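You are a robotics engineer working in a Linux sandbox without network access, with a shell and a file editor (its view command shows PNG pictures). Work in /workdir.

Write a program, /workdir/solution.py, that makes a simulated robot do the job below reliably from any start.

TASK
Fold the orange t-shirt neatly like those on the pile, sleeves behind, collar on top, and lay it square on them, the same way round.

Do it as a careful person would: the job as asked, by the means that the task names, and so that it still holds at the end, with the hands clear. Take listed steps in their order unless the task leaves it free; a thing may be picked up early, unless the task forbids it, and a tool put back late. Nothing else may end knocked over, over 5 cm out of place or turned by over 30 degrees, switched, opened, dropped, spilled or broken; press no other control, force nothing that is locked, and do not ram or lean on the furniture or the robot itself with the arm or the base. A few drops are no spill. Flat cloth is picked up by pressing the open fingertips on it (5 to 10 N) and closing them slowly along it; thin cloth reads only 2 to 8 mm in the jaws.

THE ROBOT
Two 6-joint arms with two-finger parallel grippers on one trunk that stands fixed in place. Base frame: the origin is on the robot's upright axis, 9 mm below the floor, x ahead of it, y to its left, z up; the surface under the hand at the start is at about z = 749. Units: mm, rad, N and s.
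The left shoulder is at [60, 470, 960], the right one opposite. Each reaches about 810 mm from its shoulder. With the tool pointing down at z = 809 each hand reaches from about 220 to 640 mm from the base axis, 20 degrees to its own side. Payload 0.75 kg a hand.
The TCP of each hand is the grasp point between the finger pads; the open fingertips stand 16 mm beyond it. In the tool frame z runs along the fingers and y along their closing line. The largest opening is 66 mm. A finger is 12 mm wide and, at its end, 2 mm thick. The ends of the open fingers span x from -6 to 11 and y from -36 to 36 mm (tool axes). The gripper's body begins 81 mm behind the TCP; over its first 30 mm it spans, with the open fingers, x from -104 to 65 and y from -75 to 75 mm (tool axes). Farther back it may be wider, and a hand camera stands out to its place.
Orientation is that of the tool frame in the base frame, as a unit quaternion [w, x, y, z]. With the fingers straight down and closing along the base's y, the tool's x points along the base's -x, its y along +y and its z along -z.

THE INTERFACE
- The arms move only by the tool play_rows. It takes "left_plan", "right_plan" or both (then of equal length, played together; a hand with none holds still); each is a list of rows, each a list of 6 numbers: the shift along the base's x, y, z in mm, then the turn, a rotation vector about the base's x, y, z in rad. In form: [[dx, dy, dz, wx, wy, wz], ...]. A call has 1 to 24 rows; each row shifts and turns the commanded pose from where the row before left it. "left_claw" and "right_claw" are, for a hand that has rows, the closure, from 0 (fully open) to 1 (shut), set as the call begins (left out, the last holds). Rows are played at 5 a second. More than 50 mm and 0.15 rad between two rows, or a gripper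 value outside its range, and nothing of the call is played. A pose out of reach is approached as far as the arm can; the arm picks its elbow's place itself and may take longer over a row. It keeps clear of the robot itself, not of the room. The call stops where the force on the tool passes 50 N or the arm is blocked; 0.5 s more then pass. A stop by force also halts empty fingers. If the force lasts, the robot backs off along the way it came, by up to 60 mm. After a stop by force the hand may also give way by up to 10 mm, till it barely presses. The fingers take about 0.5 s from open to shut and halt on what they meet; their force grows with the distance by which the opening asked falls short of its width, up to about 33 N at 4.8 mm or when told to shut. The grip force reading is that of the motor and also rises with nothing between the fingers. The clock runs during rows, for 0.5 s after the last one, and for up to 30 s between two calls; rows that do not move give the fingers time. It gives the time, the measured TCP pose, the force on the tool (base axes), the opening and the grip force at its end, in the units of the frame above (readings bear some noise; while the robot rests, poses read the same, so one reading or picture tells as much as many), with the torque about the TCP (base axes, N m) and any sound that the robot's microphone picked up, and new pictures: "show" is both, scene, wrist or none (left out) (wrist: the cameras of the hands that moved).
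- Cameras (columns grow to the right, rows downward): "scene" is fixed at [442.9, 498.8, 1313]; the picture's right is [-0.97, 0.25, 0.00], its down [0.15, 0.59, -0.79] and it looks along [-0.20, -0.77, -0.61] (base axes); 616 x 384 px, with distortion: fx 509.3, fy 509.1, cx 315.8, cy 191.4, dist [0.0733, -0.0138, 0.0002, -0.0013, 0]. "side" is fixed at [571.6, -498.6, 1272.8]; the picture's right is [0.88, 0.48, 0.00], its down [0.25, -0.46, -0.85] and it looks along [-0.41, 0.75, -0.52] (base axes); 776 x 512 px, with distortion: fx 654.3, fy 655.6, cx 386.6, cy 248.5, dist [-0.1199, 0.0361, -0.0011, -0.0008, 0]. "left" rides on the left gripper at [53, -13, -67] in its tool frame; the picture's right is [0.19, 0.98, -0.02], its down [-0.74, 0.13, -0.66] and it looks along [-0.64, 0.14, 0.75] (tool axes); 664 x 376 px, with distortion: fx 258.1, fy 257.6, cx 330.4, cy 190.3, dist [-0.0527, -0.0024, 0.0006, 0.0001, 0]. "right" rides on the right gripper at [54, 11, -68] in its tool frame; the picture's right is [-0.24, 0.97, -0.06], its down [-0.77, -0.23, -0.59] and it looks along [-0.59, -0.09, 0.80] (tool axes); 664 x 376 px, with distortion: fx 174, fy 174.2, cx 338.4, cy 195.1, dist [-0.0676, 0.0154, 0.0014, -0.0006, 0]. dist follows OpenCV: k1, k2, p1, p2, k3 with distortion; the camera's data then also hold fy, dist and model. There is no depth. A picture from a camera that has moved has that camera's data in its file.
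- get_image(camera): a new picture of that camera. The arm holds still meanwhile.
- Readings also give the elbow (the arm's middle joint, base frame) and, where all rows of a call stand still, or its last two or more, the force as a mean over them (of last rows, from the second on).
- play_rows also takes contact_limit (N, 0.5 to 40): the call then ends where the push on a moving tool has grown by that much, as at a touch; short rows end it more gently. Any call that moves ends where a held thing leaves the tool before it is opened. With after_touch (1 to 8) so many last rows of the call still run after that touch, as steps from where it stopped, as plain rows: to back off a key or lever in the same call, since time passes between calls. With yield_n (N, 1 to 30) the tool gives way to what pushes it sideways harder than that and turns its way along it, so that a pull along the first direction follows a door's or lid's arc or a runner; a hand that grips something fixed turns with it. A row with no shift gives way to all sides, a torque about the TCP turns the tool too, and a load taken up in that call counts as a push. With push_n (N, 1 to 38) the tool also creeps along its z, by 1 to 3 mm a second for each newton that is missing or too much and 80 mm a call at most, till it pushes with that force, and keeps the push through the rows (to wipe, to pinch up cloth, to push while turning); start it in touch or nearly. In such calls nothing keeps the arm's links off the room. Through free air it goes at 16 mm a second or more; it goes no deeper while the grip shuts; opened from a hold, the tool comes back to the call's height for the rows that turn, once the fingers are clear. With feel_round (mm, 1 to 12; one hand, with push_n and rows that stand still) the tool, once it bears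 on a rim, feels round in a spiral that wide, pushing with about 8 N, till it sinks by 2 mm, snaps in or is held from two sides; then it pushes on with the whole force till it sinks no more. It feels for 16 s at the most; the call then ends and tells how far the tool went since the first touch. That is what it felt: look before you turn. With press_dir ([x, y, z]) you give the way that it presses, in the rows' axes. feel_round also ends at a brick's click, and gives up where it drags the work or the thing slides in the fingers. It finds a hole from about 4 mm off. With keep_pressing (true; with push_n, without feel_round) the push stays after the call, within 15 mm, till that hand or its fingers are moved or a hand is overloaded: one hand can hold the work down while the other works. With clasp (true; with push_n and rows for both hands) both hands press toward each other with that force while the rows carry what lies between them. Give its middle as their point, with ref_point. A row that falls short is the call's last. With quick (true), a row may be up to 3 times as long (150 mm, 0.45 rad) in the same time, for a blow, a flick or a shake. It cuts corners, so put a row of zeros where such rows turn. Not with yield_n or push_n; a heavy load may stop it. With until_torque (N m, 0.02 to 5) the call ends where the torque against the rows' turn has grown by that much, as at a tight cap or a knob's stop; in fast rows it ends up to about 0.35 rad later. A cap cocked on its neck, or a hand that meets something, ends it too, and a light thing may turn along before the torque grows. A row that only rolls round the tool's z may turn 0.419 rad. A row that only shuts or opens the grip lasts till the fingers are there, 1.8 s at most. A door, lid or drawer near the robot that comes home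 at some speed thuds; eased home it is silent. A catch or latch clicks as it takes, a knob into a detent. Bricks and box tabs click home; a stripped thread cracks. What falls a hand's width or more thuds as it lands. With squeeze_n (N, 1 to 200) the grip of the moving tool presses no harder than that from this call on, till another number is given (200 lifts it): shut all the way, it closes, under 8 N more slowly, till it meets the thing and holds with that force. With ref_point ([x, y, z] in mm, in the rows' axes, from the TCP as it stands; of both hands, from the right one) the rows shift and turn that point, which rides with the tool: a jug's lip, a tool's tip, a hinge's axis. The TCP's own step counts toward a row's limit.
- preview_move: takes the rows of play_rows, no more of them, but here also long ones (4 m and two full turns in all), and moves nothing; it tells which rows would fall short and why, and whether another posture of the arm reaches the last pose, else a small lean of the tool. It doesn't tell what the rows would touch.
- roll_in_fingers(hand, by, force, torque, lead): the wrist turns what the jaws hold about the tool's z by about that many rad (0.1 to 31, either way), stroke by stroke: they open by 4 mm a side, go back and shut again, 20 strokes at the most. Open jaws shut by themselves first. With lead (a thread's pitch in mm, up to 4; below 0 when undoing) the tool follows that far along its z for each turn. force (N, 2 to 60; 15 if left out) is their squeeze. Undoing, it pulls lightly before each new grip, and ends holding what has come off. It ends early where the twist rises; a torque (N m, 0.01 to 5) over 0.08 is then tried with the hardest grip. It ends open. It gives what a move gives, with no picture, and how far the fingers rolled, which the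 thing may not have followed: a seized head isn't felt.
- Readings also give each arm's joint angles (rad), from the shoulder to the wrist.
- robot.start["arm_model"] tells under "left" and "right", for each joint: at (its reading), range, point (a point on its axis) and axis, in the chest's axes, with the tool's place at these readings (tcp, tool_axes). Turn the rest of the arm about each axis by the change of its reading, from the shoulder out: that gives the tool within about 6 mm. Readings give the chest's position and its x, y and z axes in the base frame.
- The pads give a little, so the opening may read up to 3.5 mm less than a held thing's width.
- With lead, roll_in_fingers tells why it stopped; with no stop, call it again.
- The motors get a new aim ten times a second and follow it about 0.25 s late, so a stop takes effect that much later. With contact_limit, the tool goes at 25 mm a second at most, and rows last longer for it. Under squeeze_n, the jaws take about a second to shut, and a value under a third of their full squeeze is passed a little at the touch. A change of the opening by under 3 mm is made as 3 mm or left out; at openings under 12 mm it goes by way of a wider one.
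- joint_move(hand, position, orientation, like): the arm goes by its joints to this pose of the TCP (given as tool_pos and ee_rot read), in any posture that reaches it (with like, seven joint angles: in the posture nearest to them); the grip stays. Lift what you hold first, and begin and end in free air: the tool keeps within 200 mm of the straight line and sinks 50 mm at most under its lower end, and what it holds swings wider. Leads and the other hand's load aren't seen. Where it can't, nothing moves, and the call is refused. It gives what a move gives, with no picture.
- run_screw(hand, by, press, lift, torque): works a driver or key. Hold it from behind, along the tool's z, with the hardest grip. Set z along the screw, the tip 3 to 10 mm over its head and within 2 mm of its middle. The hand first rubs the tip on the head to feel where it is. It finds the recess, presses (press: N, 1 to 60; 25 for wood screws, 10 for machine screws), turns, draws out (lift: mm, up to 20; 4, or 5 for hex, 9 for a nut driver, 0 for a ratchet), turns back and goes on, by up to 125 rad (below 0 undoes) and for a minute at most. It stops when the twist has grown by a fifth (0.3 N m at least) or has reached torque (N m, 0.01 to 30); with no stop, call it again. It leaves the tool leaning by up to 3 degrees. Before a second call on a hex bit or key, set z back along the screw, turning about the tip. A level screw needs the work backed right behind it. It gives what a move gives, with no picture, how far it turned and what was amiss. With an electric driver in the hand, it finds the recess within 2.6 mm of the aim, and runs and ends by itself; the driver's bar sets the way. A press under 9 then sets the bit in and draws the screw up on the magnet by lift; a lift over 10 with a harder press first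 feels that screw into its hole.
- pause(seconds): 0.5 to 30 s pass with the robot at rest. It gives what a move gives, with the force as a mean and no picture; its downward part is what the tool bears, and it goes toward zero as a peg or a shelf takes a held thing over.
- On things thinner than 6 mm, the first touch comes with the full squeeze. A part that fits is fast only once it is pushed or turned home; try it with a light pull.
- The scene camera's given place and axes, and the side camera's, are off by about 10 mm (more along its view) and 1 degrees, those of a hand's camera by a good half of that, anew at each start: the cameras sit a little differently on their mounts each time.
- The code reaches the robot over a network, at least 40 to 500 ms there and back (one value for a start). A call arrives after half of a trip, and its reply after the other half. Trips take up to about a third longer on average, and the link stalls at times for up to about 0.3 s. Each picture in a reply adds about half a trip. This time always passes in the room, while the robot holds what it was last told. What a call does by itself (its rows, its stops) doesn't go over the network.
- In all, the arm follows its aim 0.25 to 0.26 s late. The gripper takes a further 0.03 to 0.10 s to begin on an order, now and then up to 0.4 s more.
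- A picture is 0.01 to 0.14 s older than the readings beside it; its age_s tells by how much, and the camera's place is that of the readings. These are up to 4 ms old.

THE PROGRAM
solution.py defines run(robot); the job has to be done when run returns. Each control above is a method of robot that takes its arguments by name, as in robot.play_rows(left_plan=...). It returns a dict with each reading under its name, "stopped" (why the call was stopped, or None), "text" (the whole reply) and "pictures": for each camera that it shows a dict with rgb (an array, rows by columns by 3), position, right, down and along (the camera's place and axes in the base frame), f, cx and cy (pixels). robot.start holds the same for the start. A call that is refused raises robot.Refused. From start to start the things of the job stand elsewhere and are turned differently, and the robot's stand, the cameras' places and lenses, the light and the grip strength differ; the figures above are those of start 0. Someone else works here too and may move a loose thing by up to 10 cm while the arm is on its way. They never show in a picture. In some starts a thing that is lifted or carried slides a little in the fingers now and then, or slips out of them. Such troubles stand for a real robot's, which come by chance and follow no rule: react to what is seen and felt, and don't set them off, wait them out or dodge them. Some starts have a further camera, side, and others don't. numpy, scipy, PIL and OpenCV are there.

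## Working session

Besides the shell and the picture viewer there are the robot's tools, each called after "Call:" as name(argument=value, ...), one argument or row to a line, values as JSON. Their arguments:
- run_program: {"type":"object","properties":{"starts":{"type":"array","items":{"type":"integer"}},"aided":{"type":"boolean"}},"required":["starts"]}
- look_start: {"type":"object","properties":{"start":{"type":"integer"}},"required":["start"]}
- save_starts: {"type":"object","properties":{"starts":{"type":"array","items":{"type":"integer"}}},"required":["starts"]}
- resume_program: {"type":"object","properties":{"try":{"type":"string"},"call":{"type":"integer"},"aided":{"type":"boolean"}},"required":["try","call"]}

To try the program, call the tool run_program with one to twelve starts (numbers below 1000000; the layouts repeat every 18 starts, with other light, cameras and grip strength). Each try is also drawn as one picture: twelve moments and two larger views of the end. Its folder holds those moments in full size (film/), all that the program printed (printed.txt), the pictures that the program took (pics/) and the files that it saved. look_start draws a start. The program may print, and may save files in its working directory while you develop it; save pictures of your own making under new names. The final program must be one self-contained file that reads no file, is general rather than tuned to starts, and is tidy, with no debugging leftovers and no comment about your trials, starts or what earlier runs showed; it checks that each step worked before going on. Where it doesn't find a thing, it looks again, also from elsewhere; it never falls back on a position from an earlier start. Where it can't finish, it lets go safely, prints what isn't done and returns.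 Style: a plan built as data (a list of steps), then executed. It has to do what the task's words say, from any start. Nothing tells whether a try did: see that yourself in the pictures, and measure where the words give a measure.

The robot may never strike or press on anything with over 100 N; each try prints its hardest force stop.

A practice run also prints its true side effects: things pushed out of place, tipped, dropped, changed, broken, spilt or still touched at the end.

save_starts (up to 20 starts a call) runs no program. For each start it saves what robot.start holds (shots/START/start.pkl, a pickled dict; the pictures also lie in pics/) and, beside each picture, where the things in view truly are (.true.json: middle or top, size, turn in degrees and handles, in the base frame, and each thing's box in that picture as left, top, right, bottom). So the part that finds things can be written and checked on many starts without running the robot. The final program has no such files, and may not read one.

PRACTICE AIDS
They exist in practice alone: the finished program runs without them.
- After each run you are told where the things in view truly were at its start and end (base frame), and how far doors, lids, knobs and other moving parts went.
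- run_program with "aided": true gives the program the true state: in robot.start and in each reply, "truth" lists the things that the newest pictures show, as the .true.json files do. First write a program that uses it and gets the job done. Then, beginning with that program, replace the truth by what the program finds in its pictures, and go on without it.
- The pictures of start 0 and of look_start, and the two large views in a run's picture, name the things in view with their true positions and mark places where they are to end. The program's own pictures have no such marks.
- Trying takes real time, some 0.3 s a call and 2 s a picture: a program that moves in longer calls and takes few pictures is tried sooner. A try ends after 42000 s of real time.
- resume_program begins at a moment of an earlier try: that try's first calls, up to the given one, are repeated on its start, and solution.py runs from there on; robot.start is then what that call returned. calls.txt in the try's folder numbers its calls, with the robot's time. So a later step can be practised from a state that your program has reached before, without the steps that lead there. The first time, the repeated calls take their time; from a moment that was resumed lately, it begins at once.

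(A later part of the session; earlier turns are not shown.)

View /workdir/v/all_scene.png

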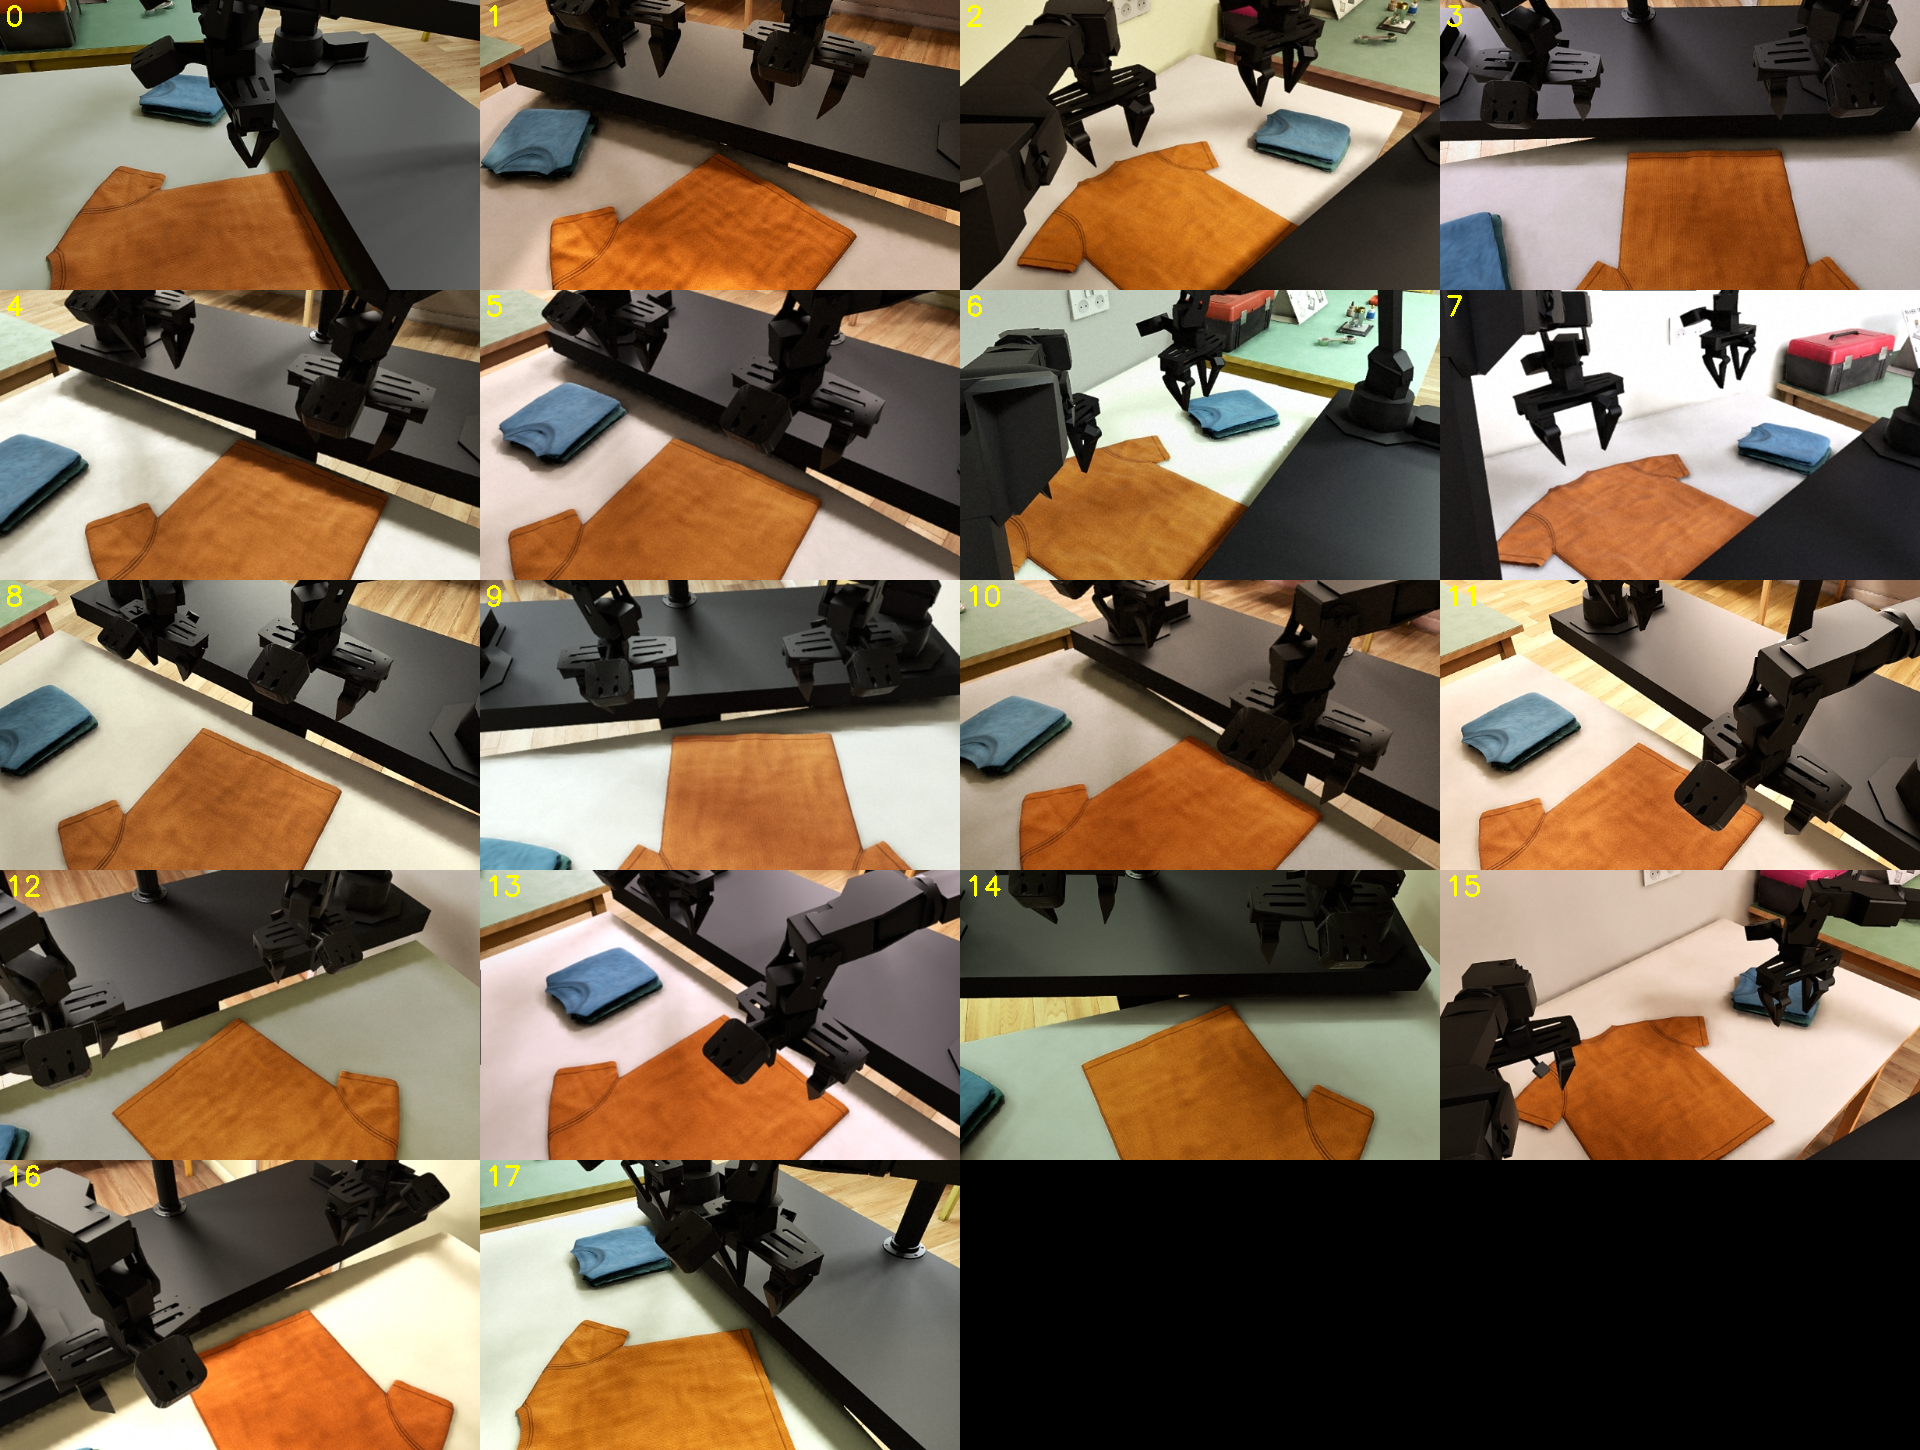

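View /workdir/v/all_right.png

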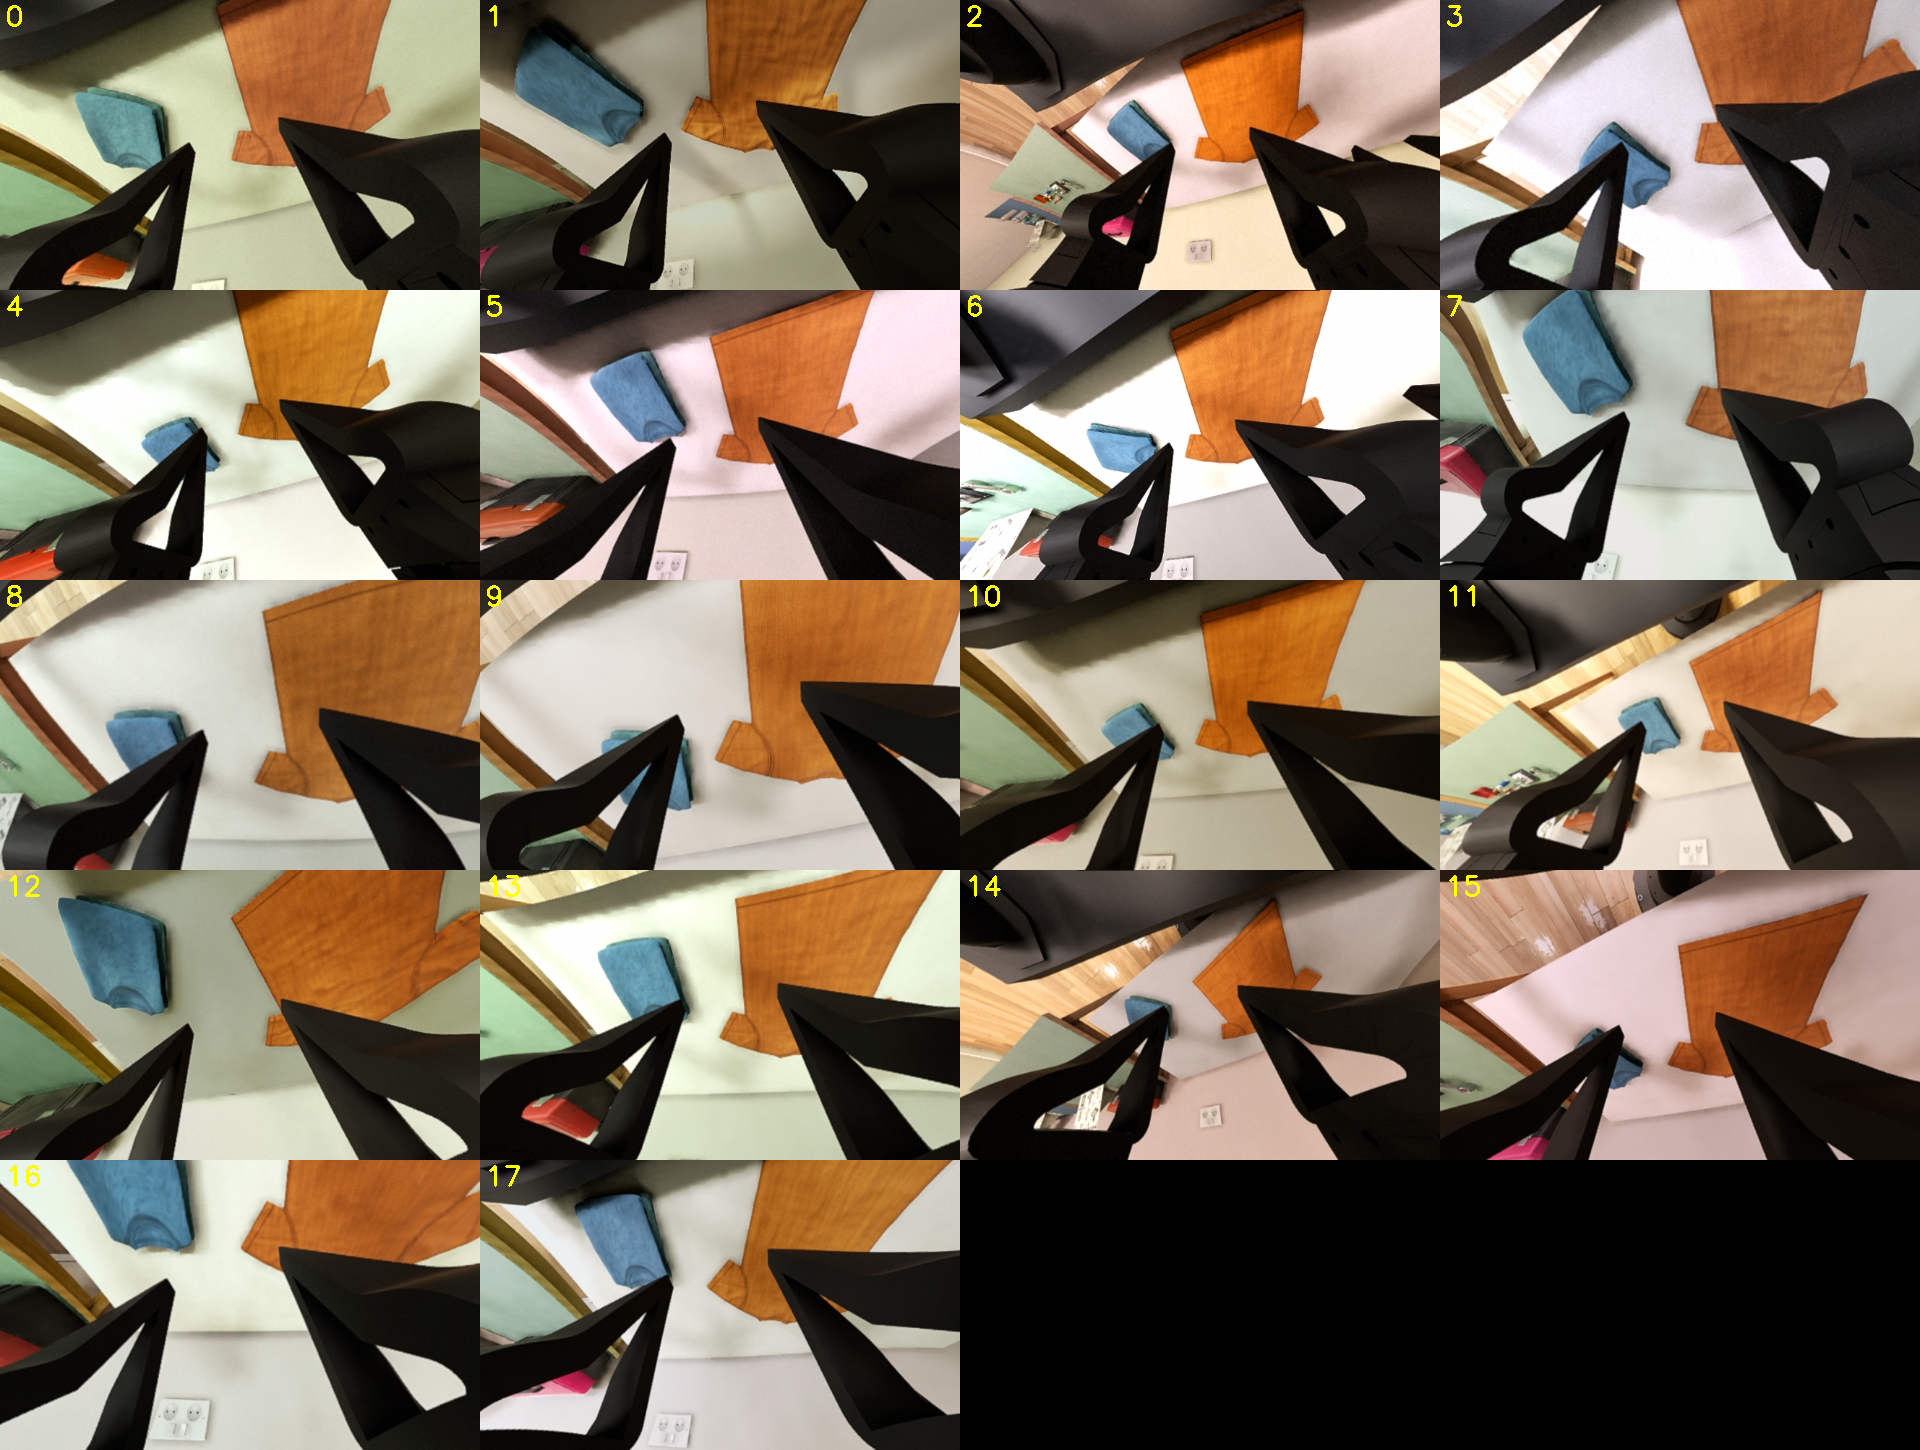

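```bash
cd /workdir && cat > util.py <<'EOF'
import cv2, numpy as np, pickle, json, glob, os
def proj(cam, P):
    P=np.asarray(P,float)
    R=np.array([cam['right'],cam['down'],cam['along']],float)
    q=(P-np.asarray(cam['position']))@R.T
    z=np.maximum(q[...,2],1e-3)
    x=q[...,0]/z; y=q[...,1]/z
    k1,k2,p1,p2,k3=cam['dist']
    r2=x*x+y*y
    g=1+k1*r2+k2*r2*r2+k3*r2**3
    xd=x*g+2*p1*x*y+p2*(r2+2*x*x); yd=y*g+p1*(r2+2*y*y)+2*p2*x*y
    ok=(q[...,2]>1)&(1+3*k1*r2+5*k2*r2*r2>0.1)&(r2<9)
    return np.stack([cam['f']*xd+cam['cx'],cam['fy']*yd+cam['cy']],-1),ok
def ortho(cam,z,x0=100,x1=900,y0=-750,y1=550,s=1.0):
    # picture up = +x, picture left = +y
    xs=np.arange(x1,x0,-s); ys=np.arange(y1,y0,-s)
    X,Y=np.meshgrid(xs,ys,indexing='ij')
    uv,ok=proj(cam,np.stack([X,Y,X*0+z],-1))
    uv[~ok]=-10
    return cv2.remap(cam['rgb'],uv[...,0].astype('f4'),uv[...,1].astype('f4'),cv2.INTER_CUBIC)
def start(s): return pickle.load(open(f'/workdir/shots/{s}/start.pkl','rb'))
def truth(s):
    seen={}
    for f in glob.glob(f'/workdir/shots/{s}/pics/*.true.json'):
        for o in json.load(open(f))['things']: seen[o['name']]=o
    return seen
def loadpic(png):
    c=json.load(open(png[:-4]+'.json')); c['rgb']=cv2.imread(png)[...,::-1].copy(); return c
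EOF
python3 -c "
from util import *
rows=[]
for s,cs in [(2,['scene','side']),(5,['scene','right']),(13,['scene','right']),(15,['scene','side'])]:
    d=start(s); t=truth(s); z=t['orange t-shirt']['centre'][2]
    r=[]
    for c in cs:
        im=ortho(d['pictures'][c],z,s=1.4)[...,::-1].copy()
        for n,o in t.items():
            for p in o.get('corners',[])+([o['neck']] if 'neck' in o else []):
                cv2.circle(im,(int((550-p[1])/1.4),int((900-p[0])/1.4)),3,(0,0,255),-1)
        r.append(im)
    rows.append(np.hstack(r))
cv2.imwrite('v/a.png',np.vstack(rows))
"
```

```text
(no output)
```

View /workdir/v/a.png

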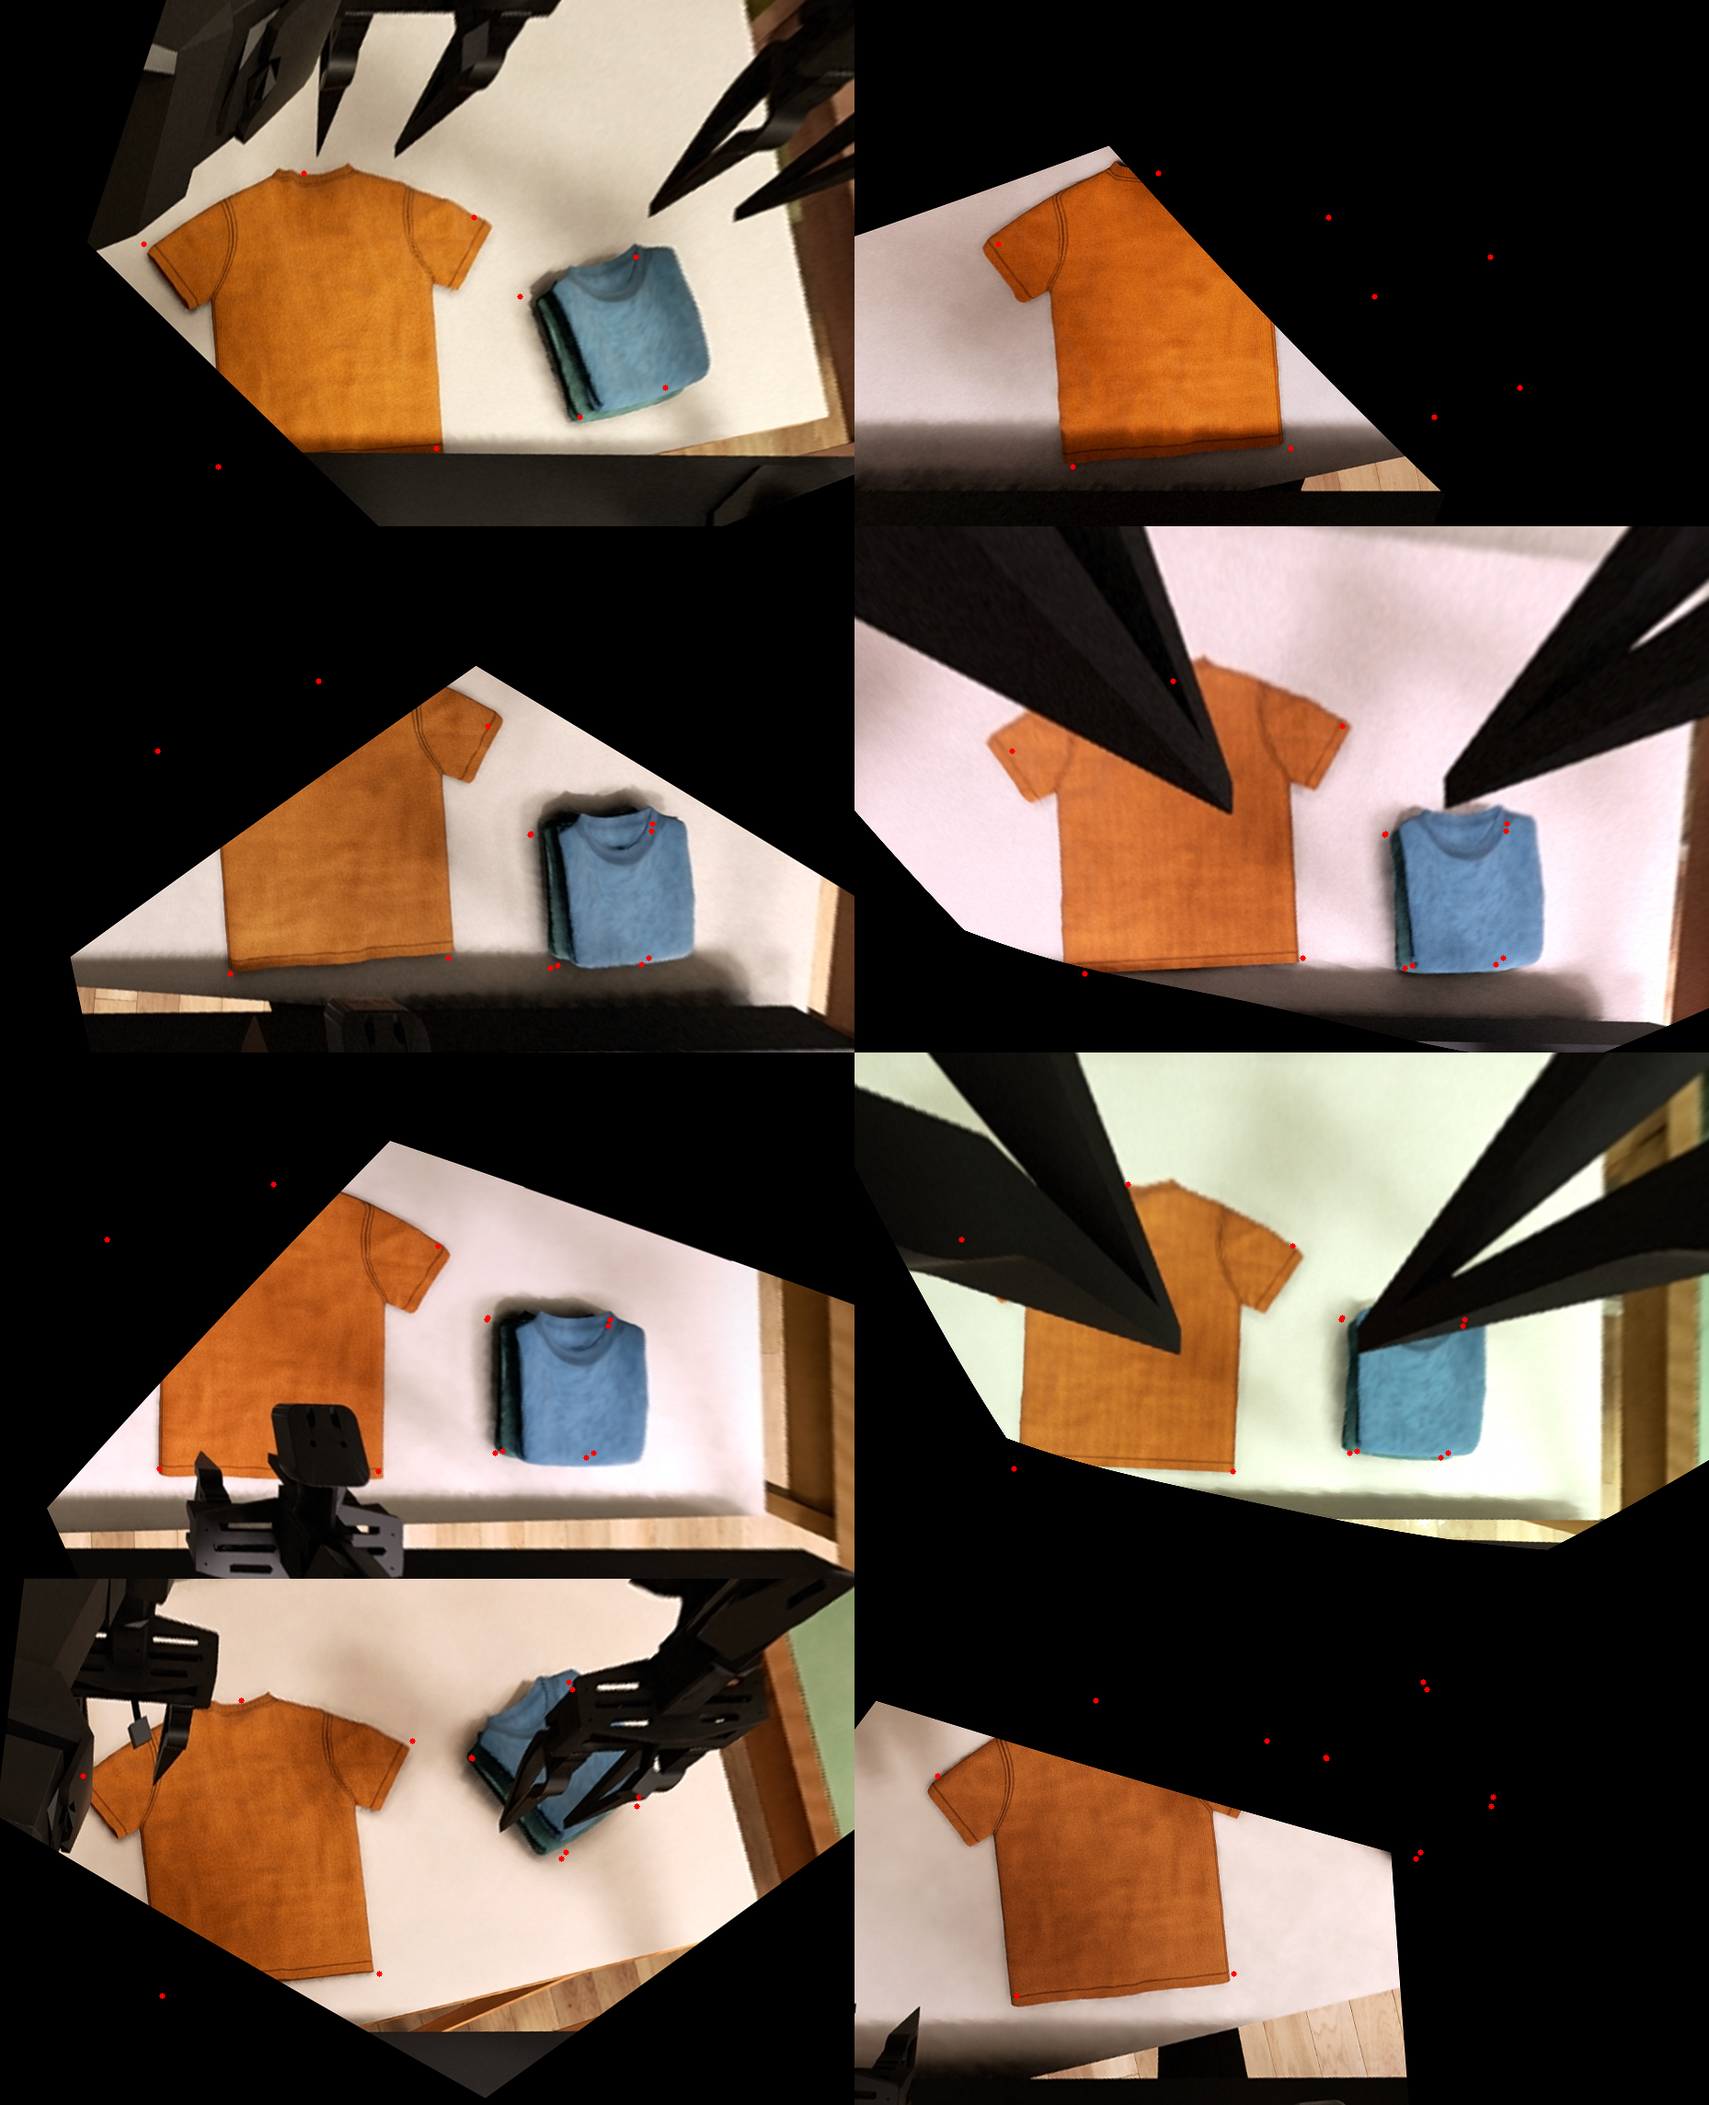

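```bash
cd /workdir && cat > solution.py <<'EOF'
import numpy as np, time
from scipy.spatial.transform import Rotation as Rot
def Rq(q): return Rot.from_quat([q[1],q[2],q[3],q[0]])
DOWN=Rot.from_matrix(np.diag([-1.,1,-1]))
def run(robot):
    st=robot.start
    cmd={h:[np.array(st[h+'_tool_pos']),Rq(st[h+'_ee_rot'])] for h in('left','right')}
    T={o['name']:o for o in st['truth']}
    sh=T['orange t-shirt']; oc=np.array(sh['own_corners']); z=sh['centre'][2]
    def log(tag,r,hs):
        for h in hs:
            print(tag,h,'t',r['clock'],'cmd',cmd[h][0].round(1),'pos',r[h+'_tool_pos'],'rot',np.degrees((Rq(r[h+'_ee_rot'])*cmd[h][1].inv()).as_rotvec()).round(1),'F',r[h+'_contact_force'],'w',r[h+'_grip_width'],r[h+'_grip_force'],r['stopped'],round(time.time()%10000,1))
    def go(tag,goal,step=40,**kw):
        n=1
        for h,(p,R) in goal.items():
            n=max(n,int(np.ceil(np.linalg.norm(p-cmd[h][0])/step)),int(np.ceil((R*cmd[h][1].inv()).magnitude()/0.14)))
        a={}
        for h,(p,R) in goal.items():
            a[h+'_plan']=[list((p-cmd[h][0])/n)+list((R*cmd[h][1].inv()).as_rotvec()/n)]*n
            cmd[h]=[np.array(p,float),R]
        r=robot.play_rows(**a,**kw); log(tag,r,goal); return r
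    Z=[[0]*6]
    g=oc[1]+[60,-15,0]
    r=go('above',{'left':(g+[0,0,100],DOWN),'right':(np.array([400,-447,950.]),DOWN)},show='both')
    print(r['text']); print(r.keys())
    r=go('low',{'left':(g+[0,0,45],DOWN)},show='wrist')
    r=go('touch',{'left':(g+[0,0,0],DOWN)},step=5,contact_limit=5)
    print(r['text'])
    r=robot.play_rows(left_plan=Z*5,push_n=7,show='wrist'); log('push',r,['left']); print(r['text'])
    for c in (0.3,0.6,1):
        r=robot.play_rows(left_plan=Z*2,push_n=7,left_claw=c); log('close',r,['left'])
    r=robot.play_rows(left_plan=Z*1,show='wrist'); log('still',r,['left'])
    r=robot.play_rows(left_plan=[[0,0,10,0,0,0]]*8,show='both'); log('lift',r,['left']); print(r['text']); print(r['truth'])
    r=robot.play_rows(left_plan=[[0,-20,0,0,0,0]]*6,show='both'); log('over',r,['left']); print(r['truth'])
    r=robot.play_rows(left_plan=[[0,0,-10,0,0,0]]*5); log('down',r,['left'])
    r=robot.play_rows(left_plan=Z*3,left_claw=0.5); log('open',r,['left'])
    r=robot.play_rows(left_plan=[[0,0,20,0,0,0]]*5,show='both'); log('up',r,['left']); print(r['truth'])
    r=robot.preview_move(left_plan=[[0,-100,0,0,0,0]]*6); print(r)
    r=robot.preview_move(left_plan=[[0,0,-100,0,0,0]]+[[-10,0,0,0,0,0]]*15); print(r)
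    r=robot.get_image(camera='side'); print(r.keys(), r['text'])
EOF
```

```text
(no output)
```

Call:
run_program(
  starts=[0],
  aided=true,
)

```text
start 0: the program ran to its end; ended at 23 s after 16 calls; force stops 0; side effects: none; picture: runs/002_start0/film.png
truly, at the start (base frame, mm): orange t-shirt middle [426.0, 54.0, 751.0], its own corners (two of the hem, then the upper outer ends) [[197.0, -117.0, 751.0], [191.0, 216.0, 751.0], [535.0, 309.0, 752.0], [545.0, -196.0, 752.0]], the middle of its top edge [628.0, 58.0, 751.0], 100% lying open; folded blue kids t-shirt middle [365.0, -447.0, 779.0]; folded teal kids t-shirt middle [362.0, -439.0, 759.0]
truly, at the end (base frame, mm): orange t-shirt middle [402.0, 58.0, 754.0], its own corners (two of the hem, then the upper outer ends) [[163.0, -58.0, 751.0], [215.0, 93.0, 759.0], [461.0, 277.0, 750.0], [504.0, -177.0, 751.0]], the middle of its top edge [605.0, 71.0, 751.0], 82% lying open; folded blue kids t-shirt middle [365.0, -447.0, 779.0]; folded teal kids t-shirt middle [362.0, -439.0, 759.0]
2.0, -439.0, 759.0], 'corners': [[385.0, -565.0, 766.0], [487.0, -410.0, 766.0], [304.0, -320.0, 762.0], [228.0, -437.0, 761.0]], 'top_z': 769.0}]
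{'stopped': None, 'text': 'left hand would fall short: row 2, 3, 4, 5, 6 (row 2: the arm is stretched; short by 27.0 mm and 0.0 rad; no clear posture reaches the last pose from here)', 'left hand would fall short': 'row 2, 3, 4, 5, 6 (row 2: the arm is stretched; short by 27.0 mm and 0.0 rad; no clear posture reaches the last pose from here)', 'truth': [{'name': 'orange t-shirt', 'centre': [402.0, 58.0, 754.0], 'corners': [[494.0, -184.0, 752.0], [623.0, 125.0, 751.0], [449.0, 279.0, 751.0], [163.0, -58.0, 751.0]], 'top_z': 785.0, 'own_corners': [[163.0, -58.0, 751.0], [215.0, 93.0, 759.0], [461.0, 277.0, 750.0], [504.0, -177.0, 751.0]], 'lies_open': 0.82, 'neck': [605.0, 71.0, 751.0]}, {'name': 'folded blue kids t-shirt', 'centre': [365.0, -447.0, 779.0], 'corners': [[394.0, -573.0, 785.0], [488.0, -412.0, 786.0], [301.0, -331.0, 782.0], [230.0, -451.0, 781.0]], 'top_z': 790.0}, {'name': 'folded teal kids t-shirt', 'centre': [362.0, -439.0, 759.0], 'corners': [[385.0, -565.0, 766.0], [487.0, -410.0, 766.0], [304.0, -320.0, 762.0], [228.0, -437.0, 761.0]], 'top_z': 769.0}], 'pictures': {}}
{'stopped': None, 'text': "left hand would fall short: row 7, 8, 9, 10, 11, 12, 13, 14, 15, 16 (row 7: the arm would meet the robot's body; short by 8.0 mm and 0.0 rad; no clear posture reaches the last pose from here)", 'left hand would fall short': "row 7, 8, 9, 10, 11, 12, 13, 14, 15, 16 (row 7: the arm would meet the robot's body; short by 8.0 mm and 0.0 rad; no clear posture reaches the last pose from here)", 'truth': [{'name': 'orange t-shirt', 'centre': [402.0, 58.0, 754.0], 'corners': [[494.0, -184.0, 752.0], [623.0, 125.0, 751.0], [449.0, 279.0, 751.0], [163.0, -58.0, 751.0]], 'top_z': 785.0, 'own_corners': [[163.0, -58.0, 751.0], [215.0, 93.0, 759.0], [461.0, 277.0, 750.0], [504.0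, -177.0, 751.0]], 'lies_open': 0.82, 'neck': [605.0, 71.0, 751.0]}, {'name': 'folded blue kids t-shirt', 'centre': [365.0, -447.0, 779.0], 'corners': [[394.0, -573.0, 785.0], [488.0, -412.0, 786.0], [301.0, -331.0, 782.0], [230.0, -451.0, 781.0]], 'top_z': 790.0}, {'name': 'folded teal kids t-shirt', 'centre': [362.0, -439.0, 759.0], 'corners': [[385.0, -565.0, 766.0], [487.0, -410.0, 766.0], [304.0, -320.0, 762.0], [228.0, -437.0, 761.0]], 'top_z': 769.0}], 'pictures': {}}
dict_keys(['stopped', 'text', 'taken', 'truth', 'pictures']) taken
```

```bash
cd /workdir; ls -R runs | head -70; cut -c1-400 runs/002_start0/printed.txt; cut -c1-200 runs/002_start0/calls.txt
```

```text
runs:
002_start0

runs/002_start0:
calls.txt
film
film.png
pics
printed.txt
solution.py

runs/002_start0/film:
00_0s.png
01_2s.png
02_2s.png
03_8s.png
04_13s.png
05_13s.png
06_16s.png
07_16s.png
08_17s.png
09_22s.png
10_22s.png
11_23s.png

runs/002_start0/pics:
000_left.json
000_left.png
000_right.json
000_right.png
000_scene.json
000_scene.png
000_side.json
000_side.png
001_left.json
001_left.png
001_right.json
001_right.png
001_scene.json
001_scene.png
002_left.json
002_left.png
004_left.json
004_left.png
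009_left.json
009_left.png
011_left.json
011_left.png
011_scene.json
011_scene.png
012_left.json
012_left.png
012_scene.json
012_scene.png
015_left.json
015_left.png
015_scene.json
015_scene.png
018_side.json
018_side.png
above left t 2.4 cmd [251. 201. 851.] pos [251.7, 203.7, 854.1] rot [ 0.2  0.1 -0.1] F [4.6, -2.8, -1.9] w 65.9 0.0 None 6934.4
above right t 2.4 cmd [ 400. -447.  950.] pos [396.4, -447.2, 958.0] rot [ 0.6 -0.2  0.1] F [0.0, -0.3, 1.8] w 65.9 0.0 None 6934.4
clock: 2.4
left_tool_pos: [251.7, 203.7, 854.1]
left_ee_rot: [-0.001, 0.001, 1.0, 0.002]
left_contact_force: [4.6, -2.8, -1.9]
left_torque: [0.04, 0.05, -0.07]
left_grip_width: 65.9
left_grip_force: 0.0
left_joint angles: [0.948, 0.14, 0.0, 2.138, 0.0, 0.867, 0.946]
left_elbow: [119.1, 388.1, 1249.1]
right_tool_pos: [396.4, -447.2, 958.0]
right_ee_rot: [0.002, -0.001, 1.0, 0.005]
right_contact_force: [0.0, -0.3, 1.8]
right_torque: [-0.04, 0.07, -0.02]
right_grip_width: 65.9
right_grip_force: 0.0
right_joint angles: [0.061, -0.016, 0.0, 1.937, 0.01, 1.216, 0.054]
right_elbow: [115.0, -467.0, 1261.0]
left joints allow a turn about the tool's z of: [4.014, -2.094]
right joints allow a turn about the tool's z of: [2.967, -2.967]
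chest position: [0.1, 0.0, 960.0]
chest axes: [[1.0, 0.0, 0.0], [0.0, 1.0, 0.0], [0.0, 0.0, 1.0]]
dict_keys(['stopped', 'text', 'clock', 'left_tool_pos', 'left_ee_rot', 'left_contact_force', 'left_torque', 'left_grip_width', 'left_grip_force', 'left_joint angles', 'left_elbow', 'right_tool_pos', 'right_ee_rot', 'right_contact_force', 'right_torque', 'right_grip_width', 'right_grip_force', 'right_joint angles', 'right_elbow', "left joints allow a turn about the tool's z of", "right joints allow
low left t 3.6 cmd [251. 201. 796.] pos [252.8, 202.9, 807.4] rot [-0.6 -0.6 -0.1] F [-0.1, -0.6, 1.9] w 65.9 0.0 None 6935.6
touch left t 6.3 cmd [251. 201. 751.] pos [252.0, 200.9, 766.0] rot [-0.9 -0.7 -0.1] F [0.7, 0.0, 2.7] w 65.9 0.0 stopped in row 9 (left hand): the force on the tool changed by as much as was asked; the commanded pose now lies on the row's line, as far along as the tool got 6948.2
clock: 6.3
left_tool_pos: [252.0, 200.9, 766.0]
left_ee_rot: [0.006, 0.001, 1.0, -0.008]
left_contact_force: [0.7, 0.0, 2.7]
left_torque: [-0.13, -0.02, 0.02]
left_grip_width: 65.9
left_grip_force: 0.0
left_joint angles: [0.951, 0.372, 0.0, 2.197, 0.0, 0.553, 0.949]
left_elbow: [154.9, 336.1, 1217.9]
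right_tool_pos: [396.8, -446.3, 957.6]
right_ee_rot: [0.003, -0.002, 1.0, 0.008]
right_contact_force: [-0.5, 0.2, 0.2]
right_torque: [-0.01, -0.02, -0.07]
right_grip_width: 65.9
right_grip_force: 0.0
right_joint angles: [0.061, -0.016, 0.0, 1.939, 0.016, 1.213, 0.052]
right_elbow: [115.0, -467.0, 1261.0]
left joints allow a turn about the tool's z of: [4.014, -2.094]
chest position: [0.1, 0.0, 960.0]
chest axes: [[1.0, 0.0, 0.0], [0.0, 1.0, 0.0], [0.0, 0.0, 1.0]]
stopped in row 9 (left hand): the force on the tool changed by as much as was asked; the commanded pose now lies on the row's line, as far along as the tool got
push left t 7.9 cmd [251. 201. 751.] pos [253.2, 199.5, 765.4] rot [-1.3 -1.  -0.1] F [-2.2, 2.4, 12.2] w 65.7 0.0 None 6967.6
clock: 7.9
left_tool_pos: [253.2, 199.5, 765.4]
left_ee_rot: [0.009, 0.001, 1.0, -0.011]
left_contact_force: [-2.2, 2.4, 12.2]
left_mean force: [-1.91, 2.42, 10.89]
left_torque: [-0.37, 0.04, -0.02]
left_grip_width: 65.7
left_grip_force: 0.0
left_joint angles: [0.951, 0.372, 0.0, 2.197, 0.0, 0.543, 0.949]
left_elbow: [156.1, 336.0, 1217.9]
right_tool_pos: [396.8, -446.3, 957.6]
right_ee_rot: [0.003, -0.002, 1.0, 0.008]
right_contact_force: [-1.1, 1.4, -0.3]
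right_mean force: [-0.51, 0.19, -0.15]
right_torque: [-0.05, -0.04, -0.01]
right_grip_width: 65.9
right_grip_force: 0.1
right_joint angles: [0.061, -0.016, 0.0, 1.939, 0.016, 1.213, 0.052]
right_elbow: [115.0, -467.0, 1261.0]
left joints allow a turn about the tool's z of: [4.014, -2.094]
chest position: [0.0, 0.0, 960.0]
chest axes: [[1.0, 0.0, 0.0001], [0.0, 1.0, 0.0], [-0.0001, 0.0, 1.0]]
close left t 9.2 cmd [251. 201. 751.] pos [253.5, 197.8, 765.8] rot [-1.5 -1.3  0. ] F [-1.1, 1.4, 8.7] w 46.0 0.7 None 6982.2
close left t 11.1 cmd [251. 201. 751.] pos [254.0, 196.1, 766.0] rot [-1.8 -1.5  0.1] F [-0.7, -0.6, 10.1] w 24.5 0.0 None 7003.9
close left t 12.5 cmd [251. 201. 751.] pos [254.1, 195.6, 766.4] rot [-1.9 -1.3 -0.1] F [-1.2, 1.0, 8.6] w 3.2 33.6 None 7022.2
still left t 13.3 cmd [251. 201. 751.] pos [254.1, 195.6, 766.4] rot [-1.9 -1.3 -0.1] F [-1.4, -0.1, 8.2] w 3.2 32.9 None 7032.4
lift left t 15.6 cmd [251. 201. 751.] pos [249.4, 203.4, 834.3] rot [ 0.2  0.  -0.5] F [-1.0, 0.3, -3.8] w 3.2 33.0 None 7059.2
clock: 15.6
left_tool_pos: [249.4, 203.4, 834.3]
left_ee_rot: [0.0, 0.004, 1.0, 0.002]
left_contact_force: [-1.0, 0.3, -3.8]
left_torque: [-0.1, -0.06, -0.08]
left_grip_width: 3.2
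left_grip_force: 33.0
left_joint angles: [0.955, 0.183, 0.0, 2.162, -0.002, 0.798, 0.948]
left_elbow: [125.0, 378.2, 1243.8]
right_tool_pos: [396.8, -446.3, 957.6]
right_ee_rot: [0.003, -0.002, 1.0, 0.008]
right_contact_force: [-0.1, 0.4, 0.6]
right_torque: [-0.06, -0.04, -0.04]
right_grip_width: 65.9
right_grip_force: 0.1
right_joint angles: [0.061, -0.016, 0.0, 1.939, 0.016, 1.213, 0.052]
right_elbow: [115.0, -467.0, 1261.0]
left joints allow a turn about the tool's z of: [4.014, -2.094]
chest position: [0.1, 0.0, 960.0]
chest axes: [[1.0, 0.0, 0.0], [0.0, 1.0, 0.0], [0.0, 0.0, 1.0]]
[{'name': 'orange t-shirt', 'centre': [406.0, 79.0, 759.0], 'corners': [[494.0, -184.0, 752.0], [626.0, 123.0, 751.0], [206.0, 228.0, 827.0], [164.0, -59.0, 751.0]], 'top_z': 841.0, 'own_corners': [[164.0, -59.0, 751.0], [209.0, 226.0, 816.0], [520.0, 319.0, 750.0], [504.0, -177.0, 751.0]], 'lies_open': 0.97, 'neck': [607.0, 70.0, 751.0]}, {'name': 'folded blue kids t-shirt', 'centre': [365.0, -44
over left t 17.5 cmd [251. 201. 751.] pos [252.9, 84.2, 837.7] rot [-0.3 -0.6 -0.1] F [-1.8, 4.7, -1.4] w 3.2 33.0 None 7086.1
[{'name': 'orange t-shirt', 'centre': [402.0, 59.0, 759.0], 'corners': [[494.0, -184.0, 752.0], [623.0, 125.0, 751.0], [449.0, 280.0, 751.0], [163.0, -58.0, 751.0]], 'top_z': 845.0, 'own_corners': [[163.0, -58.0, 751.0], [212.0, 106.0, 819.0], [461.0, 277.0, 750.0], [504.0, -177.0, 751.0]], 'lies_open': 0.81, 'neck': [605.0, 71.0, 751.0]}, {'name': 'folded blue kids t-shirt', 'centre': [365.0, -44
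down left t 19.2 cmd [251. 201. 751.] pos [254.8, 80.1, 793.5] rot [-0.9 -0.9 -0.1] F [0.9, -2.1, 2.5] w 3.2 33.0 None 7108.7
open left t 20.6 cmd [251. 201. 751.] pos [255.0, 80.3, 792.4] rot [-1.  -0.9 -0.1] F [0.7, -0.9, 1.7] w 33.2 0.2 None 7120.2
up left t 22.2 cmd [251. 201. 751.] pos [252.1, 85.3, 876.8] rot [ 0.7 -0.2 -0.1] F [0.4, -0.1, -2.6] w 33.2 0.0 None 7129.6
[{'name': 'orange t-shirt', 'centre': [402.0, 58.0, 754.0], 'corners': [[494.0, -184.0, 752.0], [623.0, 125.0, 751.0], [449.0, 279.0, 751.0], [163.0, -58.0, 751.0]], 'top_z': 785.0, 'own_corners': [[163.0, -58.0, 751.0], [215.0, 93.0, 759.0], [461.0, 277.0, 750.0], [504.0, -177.0, 751.0]], 'lies_open': 0.82, 'neck': [605.0, 71.0, 751.0]}, {'name': 'folded blue kids t-shirt', 'centre': [365.0, -447
{'stopped': None, 'text': 'left hand would fall short: row 2, 3, 4, 5, 6 (row 2: the arm is stretched; short by 27.0 mm and 0.0 rad; no clear posture reaches the last pose from here)', 'left hand would fall short': 'row 2, 3, 4, 5, 6 (row 2: the arm is stretched; short by 27.0 mm and 0.0 rad; no clear posture reaches the last pose from here)', 'truth': [{'name': 'orange t-shirt', 'centre': [402.0,
{'stopped': None, 'text': "left hand would fall short: row 7, 8, 9, 10, 11, 12, 13, 14, 15, 16 (row 7: the arm would meet the robot's body; short by 8.0 mm and 0.0 rad; no clear posture reaches the last pose from here)", 'left hand would fall short': "row 7, 8, 9, 10, 11, 12, 13, 14, 15, 16 (row 7: the arm would meet the robot's body; short by 8.0 mm and 0.0 rad; no clear posture reaches the last 
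dict_keys(['stopped', 'text', 'taken', 'truth', 'pictures']) taken
1 2.4 s play_rows
2 3.6 s play_rows
3 6.3 s play_rows
4 7.9 s play_rows
5 9.2 s play_rows
6 11.1 s play_rows
7 12.5 s play_rows
8 13.3 s play_rows
9 15.6 s play_rows
10 17.5 s play_rows
11 19.2 s play_rows
12 20.6 s play_rows
13 22.2 s play_rows
14 22.4 s preview_move
15 22.5 s preview_move
16 22.6 s get_image
```

View /workdir/runs/002_start0/film.png

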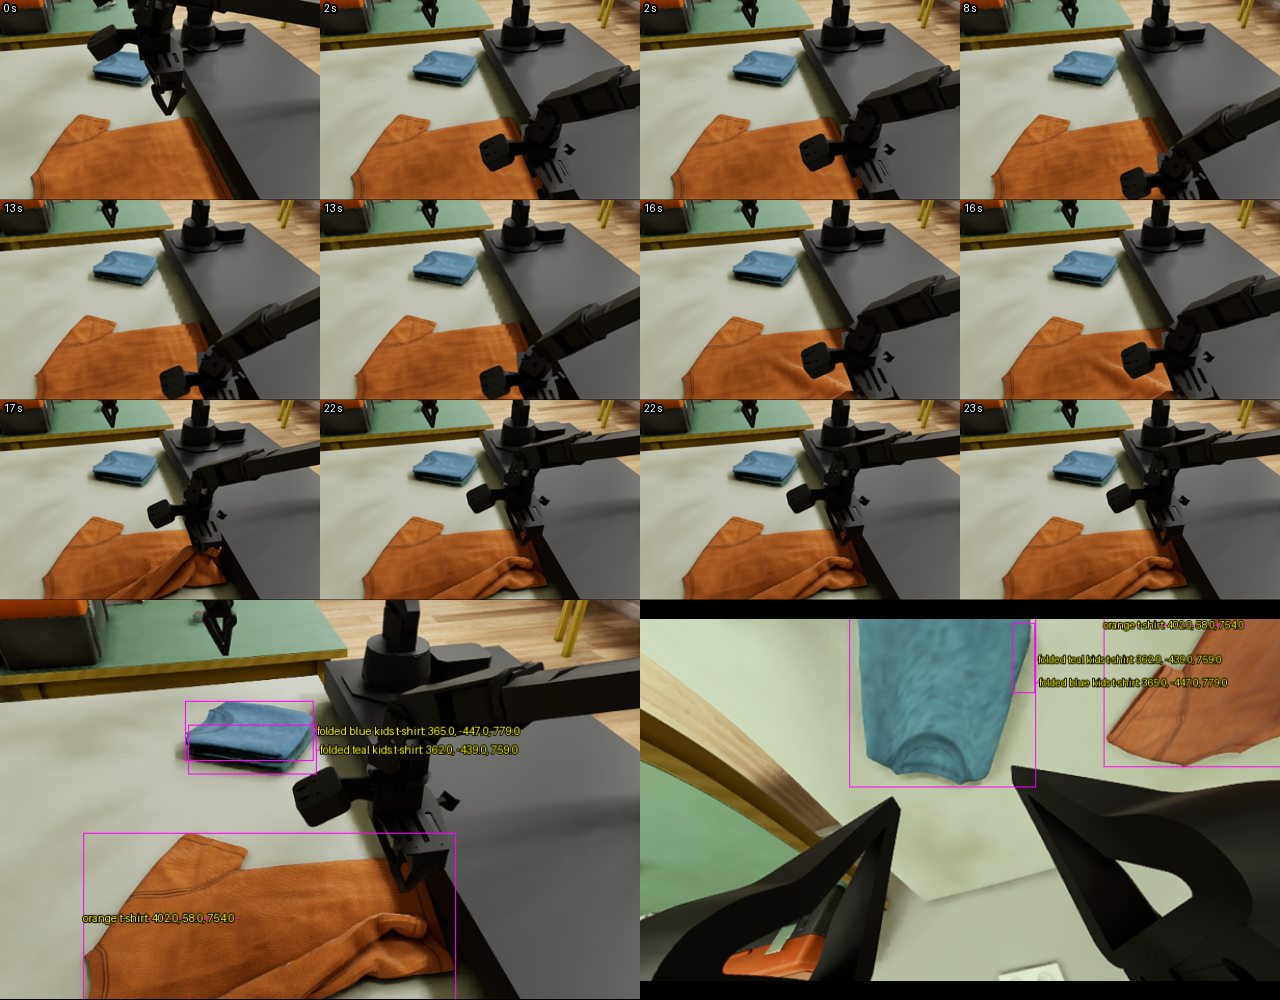

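```bash
cd /workdir && which gcc g++ cc clang rustc; python3 -m pip list 2>/dev/null | head -40; cat > mont.py <<'EOF'
import sys,cv2,numpy as np,glob,os
def mont(files,out,cols=3,w=560):
    ims=[]
    for f in files:
        im=cv2.imread(f); im=cv2.resize(im,(w,int(w*0.6)),interpolation=cv2.INTER_AREA)
        cv2.putText(im,os.path.basename(f)[:-4],(5,18),0,0.55,(0,255,255),2); ims.append(im)
    while len(ims)%cols: ims.append(ims[0]*0)
    cv2.imwrite(out,np.vstack([np.hstack(ims[i:i+cols]) for i in range(0,len(ims),cols)]))
if __name__=='__main__':
    mont(sys.argv[3:],'/workdir/v/m.png',int(sys.argv[1]),int(sys.argv[2]))
EOF
cd runs/002_start0/pics; python3 /workdir/mont.py 3 560 001_left.png 002_left.png 004_left.png 009_left.png 011_left.png 012_left.png 015_left.png 018_side.png 001_right.png
```

```text
which: no gcc in (/usr/local/sbin:/usr/local/bin:/usr/sbin:/usr/bin:/sbin:/bin)
which: no g++ in (/usr/local/sbin:/usr/local/bin:/usr/sbin:/usr/bin:/sbin:/bin)
which: no cc in (/usr/local/sbin:/usr/local/bin:/usr/sbin:/usr/bin:/sbin:/bin)
which: no clang in (/usr/local/sbin:/usr/local/bin:/usr/sbin:/usr/bin:/sbin:/bin)
which: no rustc in (/usr/local/sbin:/usr/local/bin:/usr/sbin:/usr/bin:/sbin:/bin)
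```

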